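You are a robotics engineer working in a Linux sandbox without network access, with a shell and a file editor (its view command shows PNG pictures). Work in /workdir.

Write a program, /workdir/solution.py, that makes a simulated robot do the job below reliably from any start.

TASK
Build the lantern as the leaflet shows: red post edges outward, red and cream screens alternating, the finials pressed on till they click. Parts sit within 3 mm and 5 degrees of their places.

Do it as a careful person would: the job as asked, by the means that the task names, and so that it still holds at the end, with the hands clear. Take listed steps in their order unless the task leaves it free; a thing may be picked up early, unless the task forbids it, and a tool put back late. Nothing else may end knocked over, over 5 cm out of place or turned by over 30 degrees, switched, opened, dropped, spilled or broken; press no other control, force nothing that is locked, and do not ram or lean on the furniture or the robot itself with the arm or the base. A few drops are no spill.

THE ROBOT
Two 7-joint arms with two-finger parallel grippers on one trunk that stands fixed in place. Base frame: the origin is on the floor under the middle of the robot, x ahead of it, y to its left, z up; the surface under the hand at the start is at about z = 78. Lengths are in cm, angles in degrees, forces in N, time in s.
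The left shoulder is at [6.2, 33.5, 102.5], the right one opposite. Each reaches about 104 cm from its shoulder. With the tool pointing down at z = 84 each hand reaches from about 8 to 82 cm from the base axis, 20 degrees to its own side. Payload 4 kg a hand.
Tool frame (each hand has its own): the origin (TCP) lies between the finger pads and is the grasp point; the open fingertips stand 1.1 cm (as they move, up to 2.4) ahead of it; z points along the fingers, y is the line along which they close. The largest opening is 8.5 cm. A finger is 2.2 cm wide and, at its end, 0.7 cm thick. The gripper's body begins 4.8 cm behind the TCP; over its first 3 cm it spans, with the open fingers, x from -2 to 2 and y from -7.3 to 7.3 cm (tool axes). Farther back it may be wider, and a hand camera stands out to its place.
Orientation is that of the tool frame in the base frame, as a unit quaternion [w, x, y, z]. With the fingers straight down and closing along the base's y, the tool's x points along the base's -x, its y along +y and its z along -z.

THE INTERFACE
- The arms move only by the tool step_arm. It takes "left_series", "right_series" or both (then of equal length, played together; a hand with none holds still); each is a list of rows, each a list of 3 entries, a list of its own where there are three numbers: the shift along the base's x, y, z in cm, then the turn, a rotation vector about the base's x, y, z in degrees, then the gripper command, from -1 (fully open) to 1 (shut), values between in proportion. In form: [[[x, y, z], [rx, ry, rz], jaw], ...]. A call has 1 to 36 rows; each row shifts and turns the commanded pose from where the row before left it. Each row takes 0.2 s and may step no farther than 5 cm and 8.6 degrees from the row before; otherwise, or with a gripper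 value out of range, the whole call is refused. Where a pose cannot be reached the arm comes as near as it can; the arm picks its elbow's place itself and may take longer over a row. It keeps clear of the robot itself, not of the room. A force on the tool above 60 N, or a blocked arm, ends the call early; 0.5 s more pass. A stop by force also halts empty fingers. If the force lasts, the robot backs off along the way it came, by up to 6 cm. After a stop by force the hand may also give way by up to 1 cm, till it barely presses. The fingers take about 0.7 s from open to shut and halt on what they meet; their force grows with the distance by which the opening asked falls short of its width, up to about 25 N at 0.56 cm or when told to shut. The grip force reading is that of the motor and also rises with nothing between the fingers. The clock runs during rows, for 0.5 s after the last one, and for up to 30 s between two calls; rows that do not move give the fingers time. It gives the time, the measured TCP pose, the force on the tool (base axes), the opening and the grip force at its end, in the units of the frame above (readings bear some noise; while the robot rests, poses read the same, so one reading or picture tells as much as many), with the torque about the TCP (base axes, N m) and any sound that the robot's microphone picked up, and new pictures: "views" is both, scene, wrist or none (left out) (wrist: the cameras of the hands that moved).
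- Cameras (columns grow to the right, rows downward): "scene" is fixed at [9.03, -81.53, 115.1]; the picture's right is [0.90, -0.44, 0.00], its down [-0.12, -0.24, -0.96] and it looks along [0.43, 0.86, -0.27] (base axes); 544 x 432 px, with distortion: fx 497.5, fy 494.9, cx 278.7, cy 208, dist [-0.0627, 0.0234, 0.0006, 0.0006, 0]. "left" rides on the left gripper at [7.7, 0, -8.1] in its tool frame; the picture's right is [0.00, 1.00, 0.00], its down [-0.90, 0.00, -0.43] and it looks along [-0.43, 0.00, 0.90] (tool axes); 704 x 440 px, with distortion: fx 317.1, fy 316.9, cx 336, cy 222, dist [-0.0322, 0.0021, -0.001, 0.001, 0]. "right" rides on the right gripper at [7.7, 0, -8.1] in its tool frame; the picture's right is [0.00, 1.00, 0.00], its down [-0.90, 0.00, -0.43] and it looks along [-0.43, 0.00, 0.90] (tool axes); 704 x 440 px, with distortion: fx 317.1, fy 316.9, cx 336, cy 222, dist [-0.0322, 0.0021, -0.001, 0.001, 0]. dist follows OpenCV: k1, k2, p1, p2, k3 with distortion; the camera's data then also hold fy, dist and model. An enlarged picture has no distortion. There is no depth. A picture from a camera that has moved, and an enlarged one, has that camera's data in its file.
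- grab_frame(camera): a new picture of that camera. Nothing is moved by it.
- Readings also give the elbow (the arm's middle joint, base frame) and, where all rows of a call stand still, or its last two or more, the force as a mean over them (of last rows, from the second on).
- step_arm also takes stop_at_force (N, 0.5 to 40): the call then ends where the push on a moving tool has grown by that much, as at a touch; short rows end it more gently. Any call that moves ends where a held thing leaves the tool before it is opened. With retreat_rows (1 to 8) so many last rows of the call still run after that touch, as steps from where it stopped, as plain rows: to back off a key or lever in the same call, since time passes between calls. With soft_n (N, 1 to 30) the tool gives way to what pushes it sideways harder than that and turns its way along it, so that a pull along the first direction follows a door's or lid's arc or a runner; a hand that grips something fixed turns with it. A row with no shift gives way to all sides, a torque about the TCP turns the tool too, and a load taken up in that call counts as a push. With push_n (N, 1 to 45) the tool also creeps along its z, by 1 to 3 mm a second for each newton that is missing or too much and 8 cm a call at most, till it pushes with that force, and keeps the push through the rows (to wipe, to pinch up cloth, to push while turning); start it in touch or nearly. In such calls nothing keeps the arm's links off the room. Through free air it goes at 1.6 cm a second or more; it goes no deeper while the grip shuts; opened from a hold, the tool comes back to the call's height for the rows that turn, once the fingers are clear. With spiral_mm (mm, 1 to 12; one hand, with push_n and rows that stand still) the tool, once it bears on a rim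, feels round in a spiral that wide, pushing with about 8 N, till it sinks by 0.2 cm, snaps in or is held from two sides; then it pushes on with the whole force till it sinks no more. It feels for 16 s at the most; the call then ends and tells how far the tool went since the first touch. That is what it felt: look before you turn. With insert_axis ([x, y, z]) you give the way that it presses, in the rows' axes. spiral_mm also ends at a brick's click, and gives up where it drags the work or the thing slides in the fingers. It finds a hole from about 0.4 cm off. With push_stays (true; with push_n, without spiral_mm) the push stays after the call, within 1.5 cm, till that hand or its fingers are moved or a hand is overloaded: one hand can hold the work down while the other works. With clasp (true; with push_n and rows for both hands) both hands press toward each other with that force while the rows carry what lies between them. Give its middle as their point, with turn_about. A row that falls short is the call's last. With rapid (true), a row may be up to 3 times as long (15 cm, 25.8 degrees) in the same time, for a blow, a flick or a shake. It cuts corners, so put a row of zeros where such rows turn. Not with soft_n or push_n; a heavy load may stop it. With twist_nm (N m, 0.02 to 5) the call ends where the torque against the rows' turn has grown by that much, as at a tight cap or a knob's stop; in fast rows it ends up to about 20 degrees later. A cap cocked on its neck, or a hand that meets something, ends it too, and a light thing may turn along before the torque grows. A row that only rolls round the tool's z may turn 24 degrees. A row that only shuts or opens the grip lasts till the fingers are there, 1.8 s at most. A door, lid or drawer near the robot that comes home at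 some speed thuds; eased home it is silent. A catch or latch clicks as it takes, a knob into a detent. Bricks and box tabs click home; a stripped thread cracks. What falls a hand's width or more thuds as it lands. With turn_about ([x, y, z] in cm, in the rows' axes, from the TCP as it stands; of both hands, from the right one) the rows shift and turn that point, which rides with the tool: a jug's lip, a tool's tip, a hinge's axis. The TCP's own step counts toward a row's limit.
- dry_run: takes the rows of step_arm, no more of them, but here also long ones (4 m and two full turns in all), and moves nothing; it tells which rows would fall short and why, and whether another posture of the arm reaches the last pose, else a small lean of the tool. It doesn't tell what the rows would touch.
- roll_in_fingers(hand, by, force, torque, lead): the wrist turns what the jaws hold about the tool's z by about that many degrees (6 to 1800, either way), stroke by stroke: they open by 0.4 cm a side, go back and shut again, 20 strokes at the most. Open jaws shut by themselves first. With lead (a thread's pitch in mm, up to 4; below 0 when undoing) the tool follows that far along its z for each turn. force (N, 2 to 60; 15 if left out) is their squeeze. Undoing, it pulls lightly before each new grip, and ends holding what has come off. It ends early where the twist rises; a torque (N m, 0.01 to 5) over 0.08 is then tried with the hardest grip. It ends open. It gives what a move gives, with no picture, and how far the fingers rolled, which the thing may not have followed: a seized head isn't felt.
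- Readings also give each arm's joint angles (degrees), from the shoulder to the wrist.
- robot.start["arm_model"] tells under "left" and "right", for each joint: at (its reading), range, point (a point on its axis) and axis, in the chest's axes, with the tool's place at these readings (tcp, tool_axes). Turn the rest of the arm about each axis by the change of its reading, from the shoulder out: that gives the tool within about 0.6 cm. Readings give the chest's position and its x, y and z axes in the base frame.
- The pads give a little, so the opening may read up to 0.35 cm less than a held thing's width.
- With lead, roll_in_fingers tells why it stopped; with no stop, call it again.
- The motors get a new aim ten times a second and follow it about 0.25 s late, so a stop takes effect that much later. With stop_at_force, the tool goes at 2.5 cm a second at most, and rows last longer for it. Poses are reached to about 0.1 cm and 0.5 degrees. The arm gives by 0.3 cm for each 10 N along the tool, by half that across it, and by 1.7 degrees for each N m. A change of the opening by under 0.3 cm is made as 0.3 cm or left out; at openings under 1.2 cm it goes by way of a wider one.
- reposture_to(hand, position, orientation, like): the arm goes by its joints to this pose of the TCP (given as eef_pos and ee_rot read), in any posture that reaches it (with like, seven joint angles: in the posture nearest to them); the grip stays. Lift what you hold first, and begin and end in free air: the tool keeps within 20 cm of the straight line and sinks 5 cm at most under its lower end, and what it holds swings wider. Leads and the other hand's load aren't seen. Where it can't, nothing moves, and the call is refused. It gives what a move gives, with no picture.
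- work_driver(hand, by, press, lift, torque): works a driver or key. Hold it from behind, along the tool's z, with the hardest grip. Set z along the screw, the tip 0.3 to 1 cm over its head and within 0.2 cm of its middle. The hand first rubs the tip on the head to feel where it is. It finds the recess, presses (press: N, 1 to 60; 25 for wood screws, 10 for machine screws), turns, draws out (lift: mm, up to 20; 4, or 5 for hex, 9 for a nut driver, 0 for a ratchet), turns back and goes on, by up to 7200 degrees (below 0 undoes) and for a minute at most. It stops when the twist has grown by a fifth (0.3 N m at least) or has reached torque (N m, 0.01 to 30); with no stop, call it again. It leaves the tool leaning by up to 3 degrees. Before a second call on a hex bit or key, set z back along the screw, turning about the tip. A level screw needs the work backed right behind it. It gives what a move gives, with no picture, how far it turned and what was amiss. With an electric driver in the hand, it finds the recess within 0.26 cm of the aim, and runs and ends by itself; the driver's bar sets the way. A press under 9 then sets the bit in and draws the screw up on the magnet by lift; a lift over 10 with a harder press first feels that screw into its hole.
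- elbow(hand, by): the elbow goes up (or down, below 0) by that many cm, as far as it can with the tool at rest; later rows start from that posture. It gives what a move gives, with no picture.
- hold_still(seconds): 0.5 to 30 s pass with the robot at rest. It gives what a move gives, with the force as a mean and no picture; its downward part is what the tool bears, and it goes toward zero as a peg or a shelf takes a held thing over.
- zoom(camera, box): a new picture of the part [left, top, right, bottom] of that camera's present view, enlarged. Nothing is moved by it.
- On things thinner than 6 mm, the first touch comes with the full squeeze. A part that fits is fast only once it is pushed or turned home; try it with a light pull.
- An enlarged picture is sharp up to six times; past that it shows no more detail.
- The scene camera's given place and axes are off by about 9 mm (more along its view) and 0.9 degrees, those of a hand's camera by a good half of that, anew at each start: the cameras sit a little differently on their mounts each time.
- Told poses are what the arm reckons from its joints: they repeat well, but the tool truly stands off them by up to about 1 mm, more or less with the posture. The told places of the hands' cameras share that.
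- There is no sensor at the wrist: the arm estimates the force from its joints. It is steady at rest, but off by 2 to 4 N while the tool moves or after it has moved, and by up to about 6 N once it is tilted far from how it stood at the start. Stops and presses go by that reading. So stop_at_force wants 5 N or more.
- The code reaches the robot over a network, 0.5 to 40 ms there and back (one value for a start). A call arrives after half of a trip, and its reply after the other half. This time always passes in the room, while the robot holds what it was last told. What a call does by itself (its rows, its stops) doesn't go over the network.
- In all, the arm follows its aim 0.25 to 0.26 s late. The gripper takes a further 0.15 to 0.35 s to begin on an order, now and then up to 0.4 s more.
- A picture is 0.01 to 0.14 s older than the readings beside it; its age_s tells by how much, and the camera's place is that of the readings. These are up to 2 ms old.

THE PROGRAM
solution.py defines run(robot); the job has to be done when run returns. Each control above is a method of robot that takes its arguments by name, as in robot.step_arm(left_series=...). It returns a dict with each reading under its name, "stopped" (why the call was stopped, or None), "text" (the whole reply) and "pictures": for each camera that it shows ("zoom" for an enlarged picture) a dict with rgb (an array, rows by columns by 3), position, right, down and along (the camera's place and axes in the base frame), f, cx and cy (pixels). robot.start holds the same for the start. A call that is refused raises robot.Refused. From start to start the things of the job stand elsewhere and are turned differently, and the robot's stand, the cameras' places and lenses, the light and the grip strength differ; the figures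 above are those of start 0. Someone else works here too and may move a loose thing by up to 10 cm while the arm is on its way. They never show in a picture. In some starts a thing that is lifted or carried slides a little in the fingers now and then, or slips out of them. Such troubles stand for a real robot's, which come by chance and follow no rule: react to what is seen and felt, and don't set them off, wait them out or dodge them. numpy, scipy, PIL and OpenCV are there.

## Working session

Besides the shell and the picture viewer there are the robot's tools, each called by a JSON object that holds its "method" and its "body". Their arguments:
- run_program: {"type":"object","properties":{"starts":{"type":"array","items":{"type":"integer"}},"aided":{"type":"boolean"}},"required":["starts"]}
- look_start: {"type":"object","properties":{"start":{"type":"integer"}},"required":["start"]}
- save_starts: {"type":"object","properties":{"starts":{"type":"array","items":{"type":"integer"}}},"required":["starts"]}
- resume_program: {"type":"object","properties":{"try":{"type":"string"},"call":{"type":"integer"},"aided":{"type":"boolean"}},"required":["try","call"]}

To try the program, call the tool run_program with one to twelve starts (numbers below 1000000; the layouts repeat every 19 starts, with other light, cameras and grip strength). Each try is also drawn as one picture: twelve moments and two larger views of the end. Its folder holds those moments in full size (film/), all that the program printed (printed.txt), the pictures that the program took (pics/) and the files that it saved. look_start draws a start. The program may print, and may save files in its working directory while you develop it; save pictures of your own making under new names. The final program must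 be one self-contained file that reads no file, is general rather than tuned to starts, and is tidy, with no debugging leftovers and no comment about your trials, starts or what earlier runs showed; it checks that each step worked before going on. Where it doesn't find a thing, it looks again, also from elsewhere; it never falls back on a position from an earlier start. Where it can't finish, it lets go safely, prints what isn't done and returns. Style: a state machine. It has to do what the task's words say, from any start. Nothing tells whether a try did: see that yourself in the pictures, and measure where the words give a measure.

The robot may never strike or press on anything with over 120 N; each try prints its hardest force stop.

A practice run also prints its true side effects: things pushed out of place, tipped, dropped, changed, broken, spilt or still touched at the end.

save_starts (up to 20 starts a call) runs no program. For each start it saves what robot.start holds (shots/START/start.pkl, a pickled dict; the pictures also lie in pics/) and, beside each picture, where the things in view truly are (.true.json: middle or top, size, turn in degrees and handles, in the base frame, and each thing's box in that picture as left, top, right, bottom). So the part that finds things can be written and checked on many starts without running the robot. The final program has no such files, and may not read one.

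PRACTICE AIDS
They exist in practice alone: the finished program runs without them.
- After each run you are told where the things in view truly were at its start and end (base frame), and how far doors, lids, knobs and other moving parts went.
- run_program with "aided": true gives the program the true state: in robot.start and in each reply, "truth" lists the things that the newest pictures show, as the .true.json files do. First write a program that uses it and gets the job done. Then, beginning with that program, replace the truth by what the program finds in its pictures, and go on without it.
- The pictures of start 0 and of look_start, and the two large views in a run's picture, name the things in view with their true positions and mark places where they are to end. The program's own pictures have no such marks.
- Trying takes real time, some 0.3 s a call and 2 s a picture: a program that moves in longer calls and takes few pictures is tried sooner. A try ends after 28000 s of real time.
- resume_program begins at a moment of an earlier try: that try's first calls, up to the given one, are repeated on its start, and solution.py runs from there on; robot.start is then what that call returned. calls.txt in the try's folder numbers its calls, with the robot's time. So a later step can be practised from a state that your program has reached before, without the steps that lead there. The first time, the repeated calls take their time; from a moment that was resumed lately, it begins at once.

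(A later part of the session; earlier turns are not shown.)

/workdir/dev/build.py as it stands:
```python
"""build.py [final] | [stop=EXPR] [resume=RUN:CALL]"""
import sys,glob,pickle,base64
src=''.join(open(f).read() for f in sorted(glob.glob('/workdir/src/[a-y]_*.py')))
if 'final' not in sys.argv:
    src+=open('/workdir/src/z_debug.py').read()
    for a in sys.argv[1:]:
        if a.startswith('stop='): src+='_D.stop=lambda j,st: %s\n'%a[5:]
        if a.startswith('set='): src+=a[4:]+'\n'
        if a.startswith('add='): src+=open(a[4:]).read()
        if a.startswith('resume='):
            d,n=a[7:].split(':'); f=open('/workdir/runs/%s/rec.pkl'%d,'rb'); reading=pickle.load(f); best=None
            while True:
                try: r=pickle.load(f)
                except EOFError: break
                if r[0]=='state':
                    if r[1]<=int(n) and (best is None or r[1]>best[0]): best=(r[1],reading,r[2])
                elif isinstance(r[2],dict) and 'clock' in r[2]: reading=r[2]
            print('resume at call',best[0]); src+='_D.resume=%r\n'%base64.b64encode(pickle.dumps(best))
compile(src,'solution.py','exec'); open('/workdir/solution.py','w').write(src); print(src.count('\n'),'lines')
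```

```bash
cd /workdir; wc -l src/*.py
```

```text
   314 src/a_geometry.py
   191 src/b_shapes.py
   484 src/c_vision.py
   414 src/d_arm.py
   397 src/e_parts.py
   317 src/f_bench.py
   129 src/g_plan.py
   591 src/h_job.py
   148 src/z_debug.py
  2985 total
```

```bash
cd /workdir && sed -n 1,300p src/h_job.py
```

```text
# ------------------------------------------------------------------------------- the job

class State(enum.Enum):
    SURVEY = enum.auto()        # find the trays and the base
    CALIBRATE = enum.auto()     # measure the cameras' mounts
    NEXT = enum.auto()          # what the leaflet asks for next
    CHOOSE = enum.auto()        # which part, and how to take it
    TAKE = enum.auto()
    RELAY = enum.auto()         # lay it down where it can be taken better
    HANDOVER = enum.auto()      # let the other hand take a fallen part by its top
    SHIFT = enum.auto()         # draw the base within reach of both arms
    CARRY = enum.auto()
    ALIGN = enum.auto()
    EXAMINE = enum.auto()       # see whether a screen hangs askew in the fingers
    INSERT = enum.auto()
    CHECK = enum.auto()
    PRESS = enum.auto()
    INSPECT = enum.auto()
    RECOVER = enum.auto()
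    FINISH = enum.auto()
    DONE = enum.auto()


TOUCH = 8.0             # the force that counts as a touch
LIGHT_TOUCH = 6.0
MOST_FAILURES = 6       # at one seat
MOST_MISSES = 18        # tries in which a part comes down beside its seat
MOST_SETBACKS = 30
MOST_STATES = 450


class Job:
    """The state machine.  Each state is a method that gives the next state."""

    def __init__(self, robot):
        self.rig = Rig(robot)
        self.arms = {side: Arm(self.rig, side) for side in ("left", "right")}
        self.arm = self.arms["right"]
        self.bench = Bench()
        self.seat = self.part = self.grasp = None
        self.goal = None        # the tool's pose with the held part in its seat
        self.taken = None       # the held part as it was taken, in the tool's frame
        self.sunk = 0.0         # how far it has slid down since
        self.falls = {}         # how far it may have, each with what speaks against it
        self.examined = False   # whether it has been examined since it last touched anything
        self.lost_at = None     # where a part was before it went missing
        self.calibrated = False
        self.setbacks = self.relays = self.shifts = self.inspections = 0

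    def run(self):
        state = State.SURVEY
        for count in itertools.count():
            if state is State.DONE:
                break
            if count > MOST_STATES:
                state = State.FINISH
            try:
                state = getattr(self, state.name.lower())()
            except Setback as setback:
                print(f"{state.name.lower()}: {setback}")
                state = State.RECOVER
        self.report()

    def report(self):
        undone = [f"{seat.name} not in place" for seat in self.bench.seats if not seat.filled]
        undone += ["finial not pressed home" for seat in self.bench.steps[-1] if seat.filled and not seat.pressed]
        print("not done: " + ", ".join(undone) if undone else "the lantern is built")

    # moving about

    def obstacles(self, arm=None):
        other = self.other(arm or self.arm)
        unknown = [] if self.bench.fences else [Thing(UNKNOWN, Pose(TABLE_Z * UP))]
        return self.bench.things() + self.bench.fences + other.bulk(other.pose) + unknown

    def other(self, arm):
        return self.arms["left" if arm.side == "right" else "right"]

    def park(self, arm):
        if norm(arm.pose.p - arm.rest.p) > 2:
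            poses = [arm.rest.spun(yaw) for yaw in range(0, 360, 30)]
            costs = effort(arm, poses) + [arm.pose.angle_to(pose) / 300 for pose in poses]
            arm.travel(poses[costs.argmin()], self.obstacles(arm))

    def use(self, side):
        """Gives that arm the room; the other one keeps its camera on the lantern."""
        self.arm = self.arms[side]
        other = self.other(self.arm)
        if self.calibrated:
            bench = self.bench
            pose = lookout(other, base_place(bench, self.arms).p, bench.things() + bench.fences)
            if norm(other.pose.p - pose.p) > 3 or other.pose.angle_to(pose) > 8:
                if Thing(HAND, pose).distance(self.arm.pose @ self.arm.balls()[:, :3]).min() < 7:
                    self.park(self.arm)
                other.travel(pose, self.obstacles(other), None if other.load else OPEN)
        else:
            self.park(other)
        return self.arm

    def aside(self, point, size):
        """An enlarged picture from the hand that is not at work."""
        return [self.other(self.arm).zoom(point, size)]

    def look_at(self, point, distance=36.0, **choices):
        """A picture of the point from above, or None where the arm can't get there."""
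        pose = vantage(self.arm, point, distance, self.obstacles(), **choices)
        if pose is None:
            return None
        self.arm.travel(pose, self.obstacles())
        return self.arm.look()

    def look_round(self, point, distance, offsets, tilts=(0, -10, -20)):
        """Pictures of the point from several sides, given as turns from the arm's own side."""
        outward = azimuth(point - self.arm.shoulder) + 180
        backward = wrap(azimuth(-self.arm.pose.R[:, 0]) - outward) > 0
        views = [self.look_at(point, distance, tilts=tilts, yaws=[outward + offset])
                 for offset in sorted(offsets, reverse=backward)]
        return [view for view in views if view]

    def carrier(self):
        return next((arm for arm in self.arms.values() if arm.load), None)

    def in_hand(self):
        arm = self.arm
        return [arm.held, Thing(fingers_shape(arm.width), arm.pose)] if arm.load else []

    def search(self, kind):
        """Looks from place to place till all the parts of that kind are known."""
        bench = self.bench
        left, right, base = bench.trays["left"].pose, bench.trays["right"].pose, bench.base.pose
        places = {"left": [left @ [x, y, 1] for x, y in ((-13, -5), (0, -3), (-13, -22), (-12, 12), (4, -20), (3, 13))],
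                  "right": [right @ [x, y, 1] for x, y in ((2, 0), (15, 3), (-3, 18), (14, 20))]}
        tour = [(kind.hand, place) for place in places.pop(kind.hand)] + [(kind.hand, base.p)]
        tour += [(side, place) for side in places for place in places[side]]
        if self.lost_at is not None:
            tour.insert(0, (self.arm.side, np.r_[self.lost_at[:2], TABLE_Z + 1]))
        self.lost_at = None
        for side, place in tour:
            if not bench.lacks(kind):
                break
            arm = self.use(side)
            if isinstance(kind, TallKind):
                arm.set_gap(OPEN)
                bench.spot(kind, arm, self.look_round(place, 36, (-120, 0, 120)))
            elif self.look_at(place):
                bench.spot(kind, arm, [arm.latest])

    def locate_base(self, views):
        """Brings the base's pose up to date; if it isn't there, finds it afresh and breaks off."""
        bench = self.bench
        middle = bench.base.pose.p + bench.top() * UP
        if bench.refit_base(views, self.in_hand()):
            return
        if bench.refit_base(self.aside(middle, 40), self.in_hand()):
            bench.refit_base(views, self.in_hand(), least=0.35)
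            return
        for shift in (vec(0, 0, 0), vec(-6, 6, 0), vec(-6, -6, 0)):
            view = self.look_at(middle + shift, 32)
            if view and bench.spot_base(view, self.in_hand()):
                raise Setback("the base had to be found again")
        raise Setback("the base is not to be seen")

    def verify(self, seat, view):
        """Makes sure that the part is in its seat, from other sides if the view leaves a doubt."""
        point = self.bench.seated(seat).pose @ [0, 0, seat.kind.height]
        for yaws in (None, range(0, 180, 20), range(180, 360, 20)):
            view = self.look_at(point, 24, yaws=yaws, tilts=(0, -10)) if yaws else view
            if view and self.bench.is_seated(seat, [view]):
                return
        seat.filled, self.lost_at = False, point
        raise Setback(f"the {seat.name} is not in its place")

    # getting to know the bench

    def survey(self):
        self.bench = bench = Bench()
        places = np.roll([(47, 22), (60, 20), (38, 18), (50, 32)], -self.setbacks, axis=0)
        for side in ("right", "left"):
            self.arm = arm = self.arms[side]
            if arm.is_wound():
                arm.unwind(self.obstacles())
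            for x, y in places:
                view = self.look_at(vec(x, y * arm.sign, TABLE_Z), 44, tilts=(-12, -20))
                if view and side not in bench.trays:
                    arm.gauge([view], rough=True)
                    bench.spot_tray(side, [view])
                if view and side in bench.trays and (bench.base or bench.spot_base(view) or side == "right"):
                    break
        if len(bench.trays) < 2 or not bench.base:
            raise Setback("the trays and the base are not all to be seen")
        bench.fence_in()
        return State.CALIBRATE

    def calibrate(self):
        bench = self.bench
        for side, kind in (("right", SCREENS), ("left", POSTS)):
            arm, tray = self.use(side), bench.trays[side]
            bench.loose += bench.rack(kind)
            views = self.look_round(tray.pose @ [-6 if side == "left" else 3, 0, 2], 35, (-135, -45, 45, 135))
            bench.calibrate(arm, kind, views)
            bench.refit_base(views)
        self.calibrated = True
        for kind in (CANDLES, FINIALS):
            if kind is FINIALS:
                bench.spot_round(kind, self.arm)
            self.search(kind)
        return State.NEXT

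    # one part after another

    def next(self):
        bench = self.bench
        self.seat = None
        if not any(seat.filled for seat in bench.seats) and self.relays < 6 and self.choose_misplaced():
            return State.TAKE
        for step in bench.steps:
            empty = [seat for seat in step if not seat.filled]
            if empty:
                shoulder = self.arms[empty[0].kind.hand].shoulder
                self.seat = max(empty, key=lambda seat: norm(bench.seated(seat).pose.p - shoulder))
                return State.CHOOSE
        unpressed = [seat for seat in bench.steps[-1] if not seat.pressed]
        self.seat = min(unpressed, key=lambda seat: seat.failures, default=None)
        return State.PRESS if self.seat else State.INSPECT

    def choose_misplaced(self):
        """Picks a finial that lies in the base's way or that the lantern would shut in."""
        bench, arm = self.bench, self.arms["left"]
        place = base_place(bench, self.arms)
        way = np.array([pose.p for pose in leg(bench.base.pose, place)])
        for part in bench.parts(FINIALS):
            nearest = norm((way - part.middle)[:, :2]).min()
            blocks = len(way) > 1 and nearest < 12.5
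            if blocks or nearest < 18 and not best_take(arm, [part], bench.finished(place))[1]:
                _, self.part, self.grasp = best_take(arm, [part], self.obstacles(arm))
                if self.part:
                    self.use("left")
                    return True
        return False

    def choose(self):
        bench, seat = self.bench, self.seat
        parts = bench.parts(seat.kind, seat.colour)
        if not parts or self.lost_at is not None:
            self.search(seat.kind)
            parts = bench.parts(seat.kind, seat.colour)
        goal = base_place(bench, self.arms) @ seat.pose if seat.kind is CANDLES else bench.seated(seat).pose
        fallen = [part for part in parts if part.lying and isinstance(seat.kind, TallKind)]
        sides = sorted(self.arms, key=lambda side: side != seat.kind.hand)
        for group, side in itertools.product((fallen, parts), sides):
            arm = self.arms[side]
            obstacles = [thing for thing in self.obstacles(arm) if thing.shape is not HAND]
            _, self.part, self.grasp = best_take(arm, group, obstacles, goal, 6 + 10 * seat.relays)
            if self.part:
                self.use(side)
                return State.TAKE
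        bench.loose = [part for part in bench.loose if part not in parts]
        seat.failures += 2
        raise Setback(f"no {seat.name} can be taken" if parts else f"no {seat.name} is to be seen")

    def size_up(self, part, grasp):
        """Brings the open fingers before the part; gives pictures of it."""
        arm, (point, size) = self.arm, KIND_OF[part.shape].focus(part)
        arm.travel(arm.within_reach((part.pose @ grasp.tool).backed(STAND_OFF)), [*self.obstacles(), part], grasp.gap)
        return [arm.look()] + ([arm.zoom(point, size)] if size else [])

    def grip(self, part, grasp, expected):
        """Shuts the fingers on the part, if it shows about as expected."""
        arm, kind, pick = self.arm, KIND_OF[part.shape], part.pose @ grasp.tool
        others = [thing for thing in self.obstacles() if thing is not part]
        if part.pose.angle_to(expected.pose) > 25 or taking_cost(arm, part, grasp, others, least=-0.08) >= BARRED:
            raise Setback(f"the {kind.name} lies otherwise than it seemed")
        gate = arm.within_reach(pick.backed(kind.gate))
        arm.move(arm.within_reach(pick.backed(STAND_OFF)), gate)
        short = arm.feel(pick, TOUCH)
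        width = arm.set_gap(0) if short < 0.5 else 0
        if not 0.97 * grasp.narrowest - 0.3 < width < 1.03 * grasp.width + 0.3:
            arm.set_gap(grasp.gap)
            arm.move(gate)
            raise Setback(f"the fingers did not get the {kind.name}")
        nominal, lies = grasp.tool.inv(), arm.pose.inv() @ part.pose
        arm.grasp, arm.width, arm.load = grasp, width, part.at(Pose([lies.p[0], nominal.p[1], lies.p[2]], nominal.R))
        self.grasp, self.goal, self.taken, self.sunk, self.falls = grasp, None, arm.load, 0.0, {0.0: 0.0}
        self.examined = False

    def take(self):
        arm, bench, kind = self.arm, self.bench, KIND_OF[self.part.shape]
        part = bench.confirm(self.part, self.size_up(self.part, self.grasp), arm.wood)
        if part is None:
            self.lost_at = self.part.middle
            raise Setback(f"the {kind.name} is not where it was")
        self.grip(part, self.grasp, self.part)
        bench.loose.remove(part)
        self.part = part
        if arm.feel(arm.within_reach(arm.pose.raised(kind.lift)), 25, careful=(0.6, 0)) > 0.5:
            arm.let_go(self.grasp.gap)
            raise Setback(f"the {kind.name} does not come away")
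        return self.onward()

    def onward(self):
```

```bash
cd /workdir && sed -n 300,600p src/h_job.py
```

```text
    def onward(self):
        """Where the part in the hand goes."""
        if self.seat is None or not self.grasp.direct:
            return State.HANDOVER if isinstance(KIND_OF[self.part.shape], TallKind) else State.RELAY
        far = norm(base_place(self.bench, self.arms).p - self.bench.base.pose.p) > 0.1
        return State.SHIFT if self.seat.kind is CANDLES and far and self.shifts < 4 else State.CARRY

    def handover(self):
        bench, kind, giver = self.bench, self.seat.kind, self.carrier()
        taker, was = self.other(giver), self.part.pose @ giver.load.pose.inv()
        if kind is SCREENS and giver.load.pose.axis @ giver.lens > 0:
            giver.load = giver.load.at(giver.load.pose @ kind.upended)
        pose, grasp = meeting(giver, taker, bench.seated(self.seat).pose, bench.things() + bench.fences)
        if pose is not None:
            if norm(giver.pose.p - pose.p) > 0.5 or giver.pose.angle_to(pose) > 2:
                self.park(taker)
                giver.travel(pose, self.obstacles(giver))
            self.arm, expected = taker, giver.held
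            views = [giver.look(), *self.size_up(expected, grasp)]
            fingers = [Thing(fingers_shape(arm.read("opening")), arm.pose) for arm in (giver, taker)]
            part, score = kind.fit_loose(expected, views, fingers, 1.5)
            if score < kind.least_agreement:
                raise Setback(f"the {kind.name} does not show in the fingers")
            giver.load = part.at(giver.pose.inv() @ part.pose)
        self.part = giver.load.at(was @ giver.load.pose)
        if pose is None:
            return State.RELAY
        self.grip(part, grasp, expected)
        giver.let_go(giver.grasp.gap)
        giver.back_off()
        return State.CARRY

    def relay(self):
        self.relays += 1
        self.lay_down()
        if self.seat:
            self.seat.relays += 1
            if self.seat.relays > 3:
                raise Setback(f"the {self.seat.name} can't be taken the right way")
        return State.NEXT

    def lay_down(self):
        """Lays a round part on a free place, or any other where it was taken."""
        arm, bench, part = self.use(self.carrier().side), self.bench, self.part
        kind = KIND_OF[part.shape]
        if isinstance(kind, RoundKind):
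            later = [thing for thing in bench.things() if thing.shape is not BASE]
            later += bench.fences + bench.finished(base_place(bench, self.arms))
            part = lay_place(arm, self.grasp, part, bench, self.obstacles(), later) or part
        elif part.lying and self.grasp.direct:
            raise Setback(f"the {kind.name} can't be laid back")
        goal = part.pose @ arm.load.pose.inv()
        if isinstance(kind, TallKind) and part.pose.lean < UPRIGHT:
            self.put_back(kind, part.pose)
        else:
            arm.travel(arm.within_reach(goal.raised(kind.lift)), self.obstacles())
            arm.feel(goal.raised(-0.1), TOUCH)
        bench.loose.append(part)
        arm.let_go(self.grasp.gap)
        arm.back_off()

    def put_back(self, kind, place):
        """Feels the tall part in the hand into that place of its rack."""
        arm = self.arm
        self.examined = False
        poses, costs = placings(arm, kind, place, arm.load.pose, self.grasp.gap, self.obstacles())
        goal = poses[np.argmin(costs + [arm.pose.angle_to(pose) / 400 for pose in poses])]
        arm.travel(arm.within_reach(goal.raised(kind.lift + 1)), self.obstacles())
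        for offset in (0, 0.12, -0.12, 0.24, -0.24):
            beside = goal.shifted(offset * goal.R[:, 1])
            arm.move(beside.raised(kind.lift))
            if arm.feel(beside.raised(-0.2), LIGHT_TOUCH, careful=(4, 0), pace=0.15) < 1.2:
                return
        arm.move(goal.raised(kind.lift + 1))
        raise Setback(f"the {kind.name} does not go back into its rack")

    def shift(self):
        """Draws the base along by the shut fingers in its well."""
        self.shifts += 1
        bench = self.bench
        arm = self.use("left" if self.arms["right"].load else "right")
        arm.travel(self.fingers_on(bench.base.pose.p + STAND_OFF * UP), self.obstacles(), 0)
        self.locate_base([arm.look()])
        well, place = bench.base.pose.p, base_place(bench, self.arms).p
        inside, way = Pose(well + (fingertip(0) - 1.1) * UP, arm.pose.R), unit(place - well)
        arm.move(inside.raised(2.2))
        if arm.feel(inside, TOUCH) < 0.3:
            arm.feel(inside.shifted(place - well + 0.8 * way), 30, careful=(1.2, 1.0))
            arm.move(arm.pose.shifted(-0.8 * way))
            bench.base = bench.base.at(bench.base.pose.shifted((arm.pose.p - well) * [1, 1, 0]))
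        arm.move(arm.pose.raised(STAND_OFF + 3))
        bench.spot_base(arm.look())
        self.locate_base([arm.latest])
        return self.onward()

    def fingers_on(self, point):
        """An easy pose with the shut fingers straight down and their tips at the point."""
        arm = self.arm
        poses = [arm.within_reach(Pose(point + fingertip(0) * UP, tool_axes(yaw))) for yaw in range(0, 360, 15)]
        costs = effort(arm, poses) + crowding(clearance(hand_balls(0), poses, self.obstacles()), 0.3, 1.0)
        return poses[np.argmin(costs + [arm.pose.angle_to(pose) / 150 for pose in poses])]

    def carry(self):
        arm = self.use(self.carrier().side)
        seat, obstacles = self.seat, self.obstacles()
        seated = self.bench.seated(seat).pose
        poses, costs = placings(arm, seat.kind, seated, arm.load.pose, self.grasp.gap, obstacles)
        costs += [arm.pose.angle_to(pose) / 400 + sum(pose.angle_to(bad) < 35 for bad in seat.awkward)
                  for pose in poses]
        self.goal = poses[costs.argmin()]
        hover = self.goal.raised(seat.kind.hover).shifted(-seat.kind.stand_back * self.goal.R[:, 0])
        if seat.kind is FINIALS:
            pin = seated @ patch([0, 0], 0.35, seat.kind.entry)
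            beside = [hover.shifted(distance * heading(yaw))
                      for distance in (0, 1, 2.5, 4) for yaw in range(0, 360, 45)]
            hover = max(beside, key=lambda pose: arm.sees(pose, pin, []))
        arm.travel(arm.within_reach(hover), obstacles)
        return State.ALIGN

    def align(self):
        """Sees how the part sits in the fingers and where its seat is."""
        arm, bench, seat, kind = self.arm, self.bench, self.seat, self.seat.kind
        views, aside = [arm.look()], []
        if kind.close_up:
            views.append(arm.zoom((arm.held.pose.p + bench.seated(seat).pose @ [0, 0, kind.entry]) / 2, kind.close_up))
        if kind.sag or seat.misses % 4 == 3:
            taken = self.taken.at(arm.pose @ self.taken.pose)
            aside = self.aside(taken.middle - kind.sag / 2 * UP,
                               np.ptp(taken.corners[:, 2]) + kind.sag + 4 + 8 * (kind is RINGS))
        self.sunk = arm.see_load(self.taken, views, aside, bench.things(), self.falls)
        if kind is SCREENS and not self.examined:
            shows = fit(arm.held, aside, (0.1, 0.1, 0.1, 0.3, 0.3, 0.3), bench.things() + self.in_hand()[1:])[1]
            if shows < 0.45 or seat.misses % 3 == 2:
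                return State.EXAMINE
        self.locate_base(views)
        seated = bench.pinned(seat, views, self.in_hand()) if kind is FINIALS else bench.seated(seat).pose
        tries = max(seat.misses - 1, 0)
        dither = 0.075 * math.sqrt(tries) * heading(azimuth(arm.pose.R[:, 1]) + 137.5 * tries)
        self.goal = kind.nearest_turn(seated, arm.held.pose).shifted(dither) @ arm.load.pose.inv()
        return State.INSERT

    def examine(self):
        """Turns the screen's face to the other hand's camera.  If it hangs askew, it is to be taken anew."""
        arm, other = self.arm, self.other(self.arm)
        self.examined = True
        poses = [arm.within_reach(Pose(arm.pose.p + 2 * UP, tool_axes(yaw))) for yaw in range(0, 360, 20)]
        slants = np.abs([pose.R[:, 1] @ unit(other.pose @ other.lens - pose.p) for pose in poses])
        costs = effort(arm, poses) + 4 * ramp(slants, 0.85, 0.3) + [arm.pose.angle_to(pose) / 150 for pose in poses]
        arm.travel(poses[costs.argmin()], self.obstacles())
        taken = self.taken.at(arm.pose @ self.taken.pose)
        part, score = SCREENS.fit_hanging(taken, self.aside(taken.middle - 2 * UP, 22),
                                          self.bench.things() + self.in_hand()[1:])
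        if score < SCREENS.least_agreement:
            return State.CARRY
        _, sideways, rise = taken.pose.inv() @ part.pose.p
        if (abs(sideways) < 1 and part.pose.angle_to(taken.pose) < 2.5) or self.part.lying:
            self.falls = {-rise: 0.0}
            return State.CARRY
        print("examine: the screen hangs askew")
        arm.load = part.at(arm.pose.inv() @ part.pose)
        return State.RELAY

    def lower(self, height, force, **manner):
        """Lowers the part to that height over its seat or till it meets the force; gives its height.

        A small error in the hand's turn is left as it is and made up for at the part's foot.
        """
        arm, goal = self.arm, self.goal
        if arm.aim.angle_to(goal) < 0.6 and arm.pose.angle_to(goal) < 1:
            goal = Pose(goal.p + (goal.R - arm.pose.R) @ arm.load.pose.p, arm.aim.R)
        arm.feel(goal.raised(height), force, **manner)
        return arm.pose.p[2] - goal.p[2]

    def insert(self):
        """Feels the part into its seat, lightly past the entry and firmly to the bottom."""
        arm, seat, kind = self.arm, self.seat, self.seat.kind
        clicks, inside = self.rig.clicks, max(kind.entry - 0.9, kind.release)
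        arm.move(arm.within_reach(self.goal.raised(kind.hover)))
        over = kind.entry + kind.approach - 0.1
        if self.lower(over, TOUCH) > over + 0.3:
            return self.withdraw()
        height = self.lower(inside, LIGHT_TOUCH, careful=(4, 0), pace=0.15)
        if inside + 0.15 < height and all(abs(height - ledge) > 0.95 for ledge in kind.ledges):
            height = self.lower(inside, TOUCH, careful=(4, 0), pace=0.15)
        spare = max(self.sunk, 0)
        for force in (TOUCH, 2 * TOUCH):
            if kind.release + 0.15 < height < max(inside + 0.15, kind.home) and (force == TOUCH or height > kind.home):
                height = self.lower(kind.release - spare, force, careful=(0.4, 1.4 + spare))
        if not -0.7 < height < kind.home:
            return self.withdraw()
        self.locate_base([arm.look()])
        if norm((arm.held.pose.p - self.bench.seated(seat).pose.p)[:2]) > 0.6:
            return self.withdraw()
        seat.filled, seat.pressed = True, self.rig.clicks > clicks
        arm.let_go(self.grasp.gap)
        arm.back_off()
        return State.CHECK

    def withdraw(self):
        """Notes what the stop tells of the part's place in the fingers, and lifts it for another try."""
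        arm, seat, kind = self.arm, self.seat, self.seat.kind
        height = (arm.pose @ self.taken.pose).p[2] - self.bench.seated(seat).pose.p[2]
        falls = [height - level for level in kind.ledges + (0,) * bool(kind.sag)]
        falls = [fall for fall in falls if -0.95 < fall < kind.sag + 0.95]
        self.falls = {fall: 0.1 * min(abs(fall - self.sunk), 1) for fall in falls or [self.sunk]}
        seat.misses, self.examined = seat.misses + 1, False
        if seat.misses % 6 == 0:
            seat.awkward.append(self.goal)
        clear = kind.entry + kind.approach + max(0, *self.falls)
        arm.feel(arm.pose.raised(max(clear - height, 0.5)), 30, careful=(0.4, 0))
        if seat.misses > MOST_MISSES:
            raise Setback(f"the {seat.name} does not go in")
        return State.CARRY

    def check(self):
        self.verify(self.seat, self.arm.look())
        return State.NEXT

    def press(self):
        """Presses a finial down with the shut fingers till it clicks."""
        bench, seat = self.bench, self.seat

        def top():
            return bench.seated(seat).pose @ [0, 0, FINIAL_HEIGHT]

        arm = self.use("left" if norm((top() - self.arms["left"].shoulder)[:2]) < 65 else "right")
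        above = self.fingers_on(top() + 5 * UP)
        arm.travel(above, self.obstacles(), 0)
        self.locate_base([arm.look()])
        self.verify(seat, arm.latest)
        arm.travel(above, self.obstacles())
        home = arm.within_reach(Pose(top() + fingertip(0) * UP, swing(arm.pose.axis, -UP) @ arm.pose.R))
        arm.move(home.raised(1.0))
        clicks = self.rig.clicks
        for force in (22, 36):
            if self.rig.clicks == clicks:
                arm.feel(home.raised(-2.8), force, careful=(0, 4))
        seat.pressed = self.rig.clicks > clicks
        arm.move(arm.within_reach(home.raised(2.5)))
        if not seat.pressed:
            raise Setback("the finial did not click")
        return State.NEXT

    def inspect(self):
        """Looks the lantern over from three sides; the ring and the finials hold all the rest."""
        bench = self.bench
        self.use("left")
        views = self.look_round(bench.base.pose.p + 9 * UP, 34, (-120, 0, 120), (10, 0, -10))
        self.locate_base(views)
        for seat in bench.steps[-2] + bench.steps[-1]:
            seat.filled = bench.is_seated(seat, views)
        self.inspections += 1
        missing = [seat for seat in bench.seats if not seat.filled]
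        return State.NEXT if missing and self.inspections < 3 and missing[0].kind is FINIALS else State.FINISH

    # trouble

    def recover(self):
        self.setbacks += 1
        if self.seat:
            self.seat.failures += 1
        if self.setbacks > MOST_SETBACKS or (self.seat.failures if self.seat else 0) > MOST_FAILURES:
            return State.FINISH
        if not self.calibrated:
            return State.SURVEY if self.setbacks < 4 else State.FINISH
        for arm in self.arms.values():
            if arm.dropped:
                self.lost_at, arm.dropped = arm.dropped.middle, None
        if self.seat and self.goal and self.carrier():
            self.seat.awkward.append(self.goal)
        return self.onward() if self.carrier() else State.NEXT

    def finish(self):
        """Lets go safely and takes the hands away."""
        for step in (self.lay_down, self.set_down_here):
            with contextlib.suppress(Setback):
                if self.carrier():
                    step()
        for arm in (self.arm, *self.arms.values()):
            with contextlib.suppress(Setback):
                self.park(arm)
        return State.DONE

    def set_down_here(self):
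        arm = self.carrier()
        arm.feel(arm.pose.raised(TABLE_Z - arm.held.corners[:, 2].min()), TOUCH)
        arm.let_go(arm.grasp.gap)
        arm.back_off()


def run(robot):
    Job(robot).run()
```

```bash
cd /workdir && cat src/z_debug.py
```

```text
# ---- dev only ----
import pickle as _pk, time as _tm, io as _io, base64 as _b64, traceback as _tb
np.set_printoptions(precision=2, suppress=True, linewidth=200)
class _D: askew=0; rows=(0,4); plain=[]; slide=0; drop={}; lifts=0; true_slide=0; cheat=False; random=None; dropping=None; n=0; clock=0; log=None; rec=None; truth=[]; hook=None; fits=[]; t0=_tm.time(); stop=None; resume=None; job=None
def _log(*a):
    if _D.log is None: _D.log=open('log.txt','w')
    _D.log.write(' '.join(str(x) for x in a)+'\n'); _D.log.flush()
_SHAPES={k:v for k,v in list(globals().items()) if isinstance(v,(Shape,Kind))}
_NAME={id(v):k for k,v in _SHAPES.items()}
def _nm(t): return _NAME.get(id(t.shape),'lantern')
def _ps(p): return '%s az%.0f ln%.1f'%(p.p, azimuth(p.axis) if p.lean>45 else p.yaw, p.lean)
class _P(_pk.Pickler):
    def persistent_id(s,o):
        if isinstance(o,(Shape,Kind)) and id(o) in _NAME: return _NAME[id(o)]
        if isinstance(o,Rig): return 'rig'
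        if isinstance(o,View): return 'none'
        if isinstance(o,type) and globals().get(o.__name__) is o: return 'c:'+o.__name__
class _U(_pk.Unpickler):
    def persistent_load(s,k): return s.rig if k=='rig' else None if k=='none' else globals()[k[2:]] if k[:2]=='c:' else _SHAPES[k]
_call=Rig.call
def _rcall(self,name,**a):
    _D.n+=1
    try: r=_call(self,name,**a)
    except Setback as e:
        _log('  #%d'%_D.n,name,'REFUSED',e)
        if _D.rec: _pk.dump((name,a,str(e)),_D.rec); _D.rec.flush()
        raise
    if _D.rec:
        c=dict(r); c['pictures']={k:dict(v,rgb=cv2.imencode('.png',np.uint8(v['rgb']))[1].tobytes()) for k,v in (r.get('pictures') or {}).items()}
        _pk.dump((name,a,c),_D.rec); _D.rec.flush()
    if r.get('truth'): _D.truth=r['truth']
    if 'clock' in r:
        _D.clock=r['clock']; h=a.get('hand') or ('left' if 'left_series' in a else 'right')
        ex=[l for l in r['text'].split('\n') if l and not l.startswith(('left_','right_','chest','clock','truth')) and 'joints allow' not in l]
        _log('  #%d t%.0f'%(_D.n,_D.clock),name[:4],h[0],len(a.get(h+'_series',[])),{k:v for k,v in a.items() if 'series' not in k and k in('stop_at_force','push_n','soft_n','spiral_mm')} or '',r[h+'_eef_pos'],'F',r[h+'_wrist_force'],'o',r[h+'_opening'],str(ex)[:260] if ex else '')
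    elif name=='dry_run':
        if 'every row' not in r['text']: _log('  #%d dry'%_D.n,r['text'][:300])
    else: _log('  #%d'%_D.n,name)
    return r
Rig.call=_rcall
_best=best_fit
def best_fit(fits,keep=3):
    t,s=_best(fits,keep); _D.fits.append(round(s,2))
    if _D.hook: _D.hook(t,s,fits[0].views,fits[0].others)
    return t,s
def _err(t):
    key={'CANDLE':'candle','FINIAL':'finial','POST':'post','SCREEN':'screen','RING':'ring','BASE':'base'}.get(_nm(t))
    T=_D.truth.get('things',[]) if isinstance(_D.truth,dict) else _D.truth
    c=[a for a in T if key and key in a['name']]
    if not c: return ''
    m={'POST':t.pose@[-.13,0,6.25],'FINIAL':t.pose@[0,0,1.235]}.get(_nm(t),t.middle)
    a=min(c,key=lambda a:norm(np.array(a['centre'])-m))
    return 'ERR%s tyaw%s ttilt%s'%(m-a['centre'],a.get('yaw'),a.get('tilt'))
def _wrap(cls,name,show):
    f=getattr(cls,name)
    def g(self,*a,**k):
        _D.fits=[]; r=f(self,*a,**k); _log('     ',name,_D.fits[-8:],show(self,r,a)); return r
    setattr(cls,name,g)
def _th(t): return 'None' if t is None else '%s %s %s'%(_nm(t),_ps(t.pose),_err(t))
_wrap(Bench,'identify',lambda s,r,a:'%.2f %s'%(r[0],_th(r[1])))
_wrap(Bench,'spot_fallen',lambda s,r,a:[(t.colour,_th(t)) for t in s.loose if t.shape is a[0].shape and t.pose.lean>UPRIGHT])
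_wrap(TallKind,'fit_loose',lambda s,r,a:'%.2f %s'%(r[1],_th(r[0])))
_wrap(Screen,'fit_hanging',lambda s,r,a:'%.2f %s'%(r[1],_th(r[0])))
_wrap(TallKind,'fit_racked',lambda s,r,a:'%.2f %s'%(r[1],_th(r[0])))
_wrap(Bench,'confirm',lambda s,r,a:_th(r)+(' moved %s'%(r.pose.p-a[0].pose.p) if r else ''))
_wrap(Bench,'refit_base',lambda s,r,a:(r,_th(s.base)))
_wrap(Bench,'spot_base',lambda s,r,a:(r,s.base and _th(s.base)))
_wrap(Bench,'spot_tray',lambda s,r,a:(r,a[0] in s.trays and _th(s.trays[a[0]])))
_wrap(Arm,'gauge',lambda s,r,a:s.mount@s.lens-s.lens)
_wrap(Bench,'spot_ring',lambda s,r,a:[_th(t) for t in s.parts(RINGS)])
_wrap(Bench,'spot_racked',lambda s,r,a:[(t.colour,round(t.pose.yaw)) for t in s.loose if t.shape is a[0].shape])
_wrap(Bench,'calibrate',lambda s,r,a:('mount',a[0].mount@a[0].lens-a[0].lens,rotvec_of(a[0].mount.R),'wood',a[0].wood))
_wrap(Job,'withdraw',lambda s,r,a:'MISS %d sunk %.2f falls %s'%(s.seat.misses,s.sunk,{round(k,2):round(v,2) for k,v in s.falls.items()}))
_wrap(Job,'lower',lambda s,r,a:'h %.2f foot %s'%(r,(s.arm.held.pose.p-s.bench.seated(s.seat).pose.p)[:2]))
_wrap(Bench,'pinned',lambda s,r,a:r.p-s.seated(a[0]).pose.p)
_wrap(Bench,'is_seated',lambda s,r,a:(a[0].name,r))
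_wrap(Arm,'see_load',lambda s,r,a:(_th(s.held),'fall %.2f'%r,'slid',s.load.pose@(_D.job.grasp.tool@[0,0,fingertip(s.width)-1])-[0,0,fingertip(s.width)-1],rotvec_of(s.load.pose.R@_D.job.grasp.tool.R)))
def _state(st):
    name=st.name.lower(); f=getattr(Job,name)
    def g(self):
        if _D.stop and _D.stop(self,st): _D.stop=None; _log('STOP'); return State.DONE
        if _D.clock>2500 and st is not State.FINISH: _log('TIMECAP'); return State.FINISH
        extra=''
        if st is State.TAKE: extra='%s tool %s fingers %s cost %.1f direct %s'%(_th(self.part),(self.part.pose@self.grasp.tool).p,(self.part.pose@self.grasp.tool).axis,self.grasp.cost,self.grasp.direct)
        _log('== %s #%d t%.0f real%.0f'%(st.name,_D.n,_D.clock,_tm.time()-_D.t0),self.seat and '%s@%.0f'%(self.seat.name,self.seat.pose.yaw) or '',extra)
        if _D.rec and st in (State.NEXT,State.CARRY,State.PRESS,State.RECOVER):
            b=_io.BytesIO(); _P(b).dump((st.name,self.__dict__)); _pk.dump(('state',_D.n,b.getvalue()),_D.rec)
        try: return f(self)
        except Setback as e: _log('!! SETBACK',e); raise
        except Exception: _log(_tb.format_exc()); raise
    setattr(Job,name,g)
for _s in State:
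    if _s is not State.DONE: _state(_s)
_set_gap=Arm.set_gap
_take=Job.take
def _inj_take(self):
    if _D.random is None: _D.random=np.random.default_rng(int(abs(self.bench.base.pose.p[0])*1000))
    R=_D.random; g=self.grasp; k=KIND_OF[self.part.shape]; s=R.uniform(.8,g.sag-.4) if g.sag and R.random()<_D.slide else 0
    skew=k is SCREENS and not self.seat.relays and R.random()<_D.askew; keep=[]
    def gap(arm,w):
        if w==0 and skew:
            part=min(self.bench.loose,key=lambda t:norm(t.middle-self.part.middle)); a=arm.pose; keep.extend([part,part.pose])
            x,z,t=R.uniform(-3.8,3.8),R.uniform(0,2.5),R.uniform(-18,18); b=a@Pose([x,0,-z],turn([0,t,0]))
            arm.move(b); part.pose=arm.pose@a.inv()@part.pose; _log('     INJECT askew %.2f %.2f %.1f'%(x,z,t))
        elif w==0 and s:
            part=min(self.bench.loose,key=lambda t:norm(t.middle-self.part.middle)); d=s*part.pose.axis
            arm.move(arm.pose.shifted(d)); part.pose=part.pose.shifted(d); _log('     INJECT slide %.2f'%s)
        return _set_gap(arm,w)
    Arm.set_gap=gap
    try: r=_take(self)
    finally: Arm.set_gap=_set_gap
    if keep: keep[0].pose=keep[1]; self.arm.move(self.arm.pose.raised(3))
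    elif s: self.arm.move(self.arm.pose.raised(s))
    _D.true_slide=s; c=_D.drop.get(k.name)
    if c:
        c[0]-=1
        if c[0]==0: c.pop(0); _D.dropping=R.integers(*_D.rows); _log('     INJECT drop at row',_D.dropping)
    return r
Job.take=_inj_take
_rows=Arm.rows
def _inj_rows(self,start,poses):
    rows,end=_rows(self,start,poses)
    import sys
    if _D.dropping is not None and self.load and sys._getframe(1).f_code.co_name=='follow' and len(rows)>6:
        k=min(_D.dropping,len(rows)-5); _D.dropping=None
        for row in rows[k:k+3]: row[2]=1-2*(self.width+1.0)/OPEN
    return rows,end
Arm.rows=_inj_rows
_align=Job.align
def _inj_align(self):
    r=_align(self); _log('     TRUE SLIDE %.2f'%_D.true_slide)
    return r
Job.align=_inj_align
def _restore(job,blob):
    u=_U(_io.BytesIO(blob)); u.rig=job.rig; name,d=u.load(); job.__dict__.update(d); return State[name]
def run(robot):
    if list(robot.start.get('left_eef_pos',[]))[:2] in _D.plain: _D.slide=0
    _D.rec=open('rec.pkl','wb'); c=dict(robot.start); c['pictures']={k:{a:b for a,b in v.items() if a!='rgb'} for k,v in (c.get('pictures') or {}).items()}; _pk.dump(c,_D.rec)
    if _D.resume:
        job=Job.__new__(Job); job.rig=Rig(robot); _D.n,reading,blob=_pk.loads(_b64.b64decode(_D.resume)); _pk.dump(('resume',_D.n,(reading,blob)),_D.rec)
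        if 'left_eef_pos' not in job.rig.reading: job.rig.reading=reading
        st=_restore(job,blob); first=Job.survey
        def once(self): Job.survey=first; return st
        Job.survey=once
    else: job=Job(robot)
    _D.job=job; job.run()
```

```bash
cd /workdir && python3 dev/build.py "set=_D.askew=0.3" "stop=j.seat is not None and j.seat.kind is RINGS" && awk 'length>120' src/[a-h]*.py
```

```text
2987 lines
```

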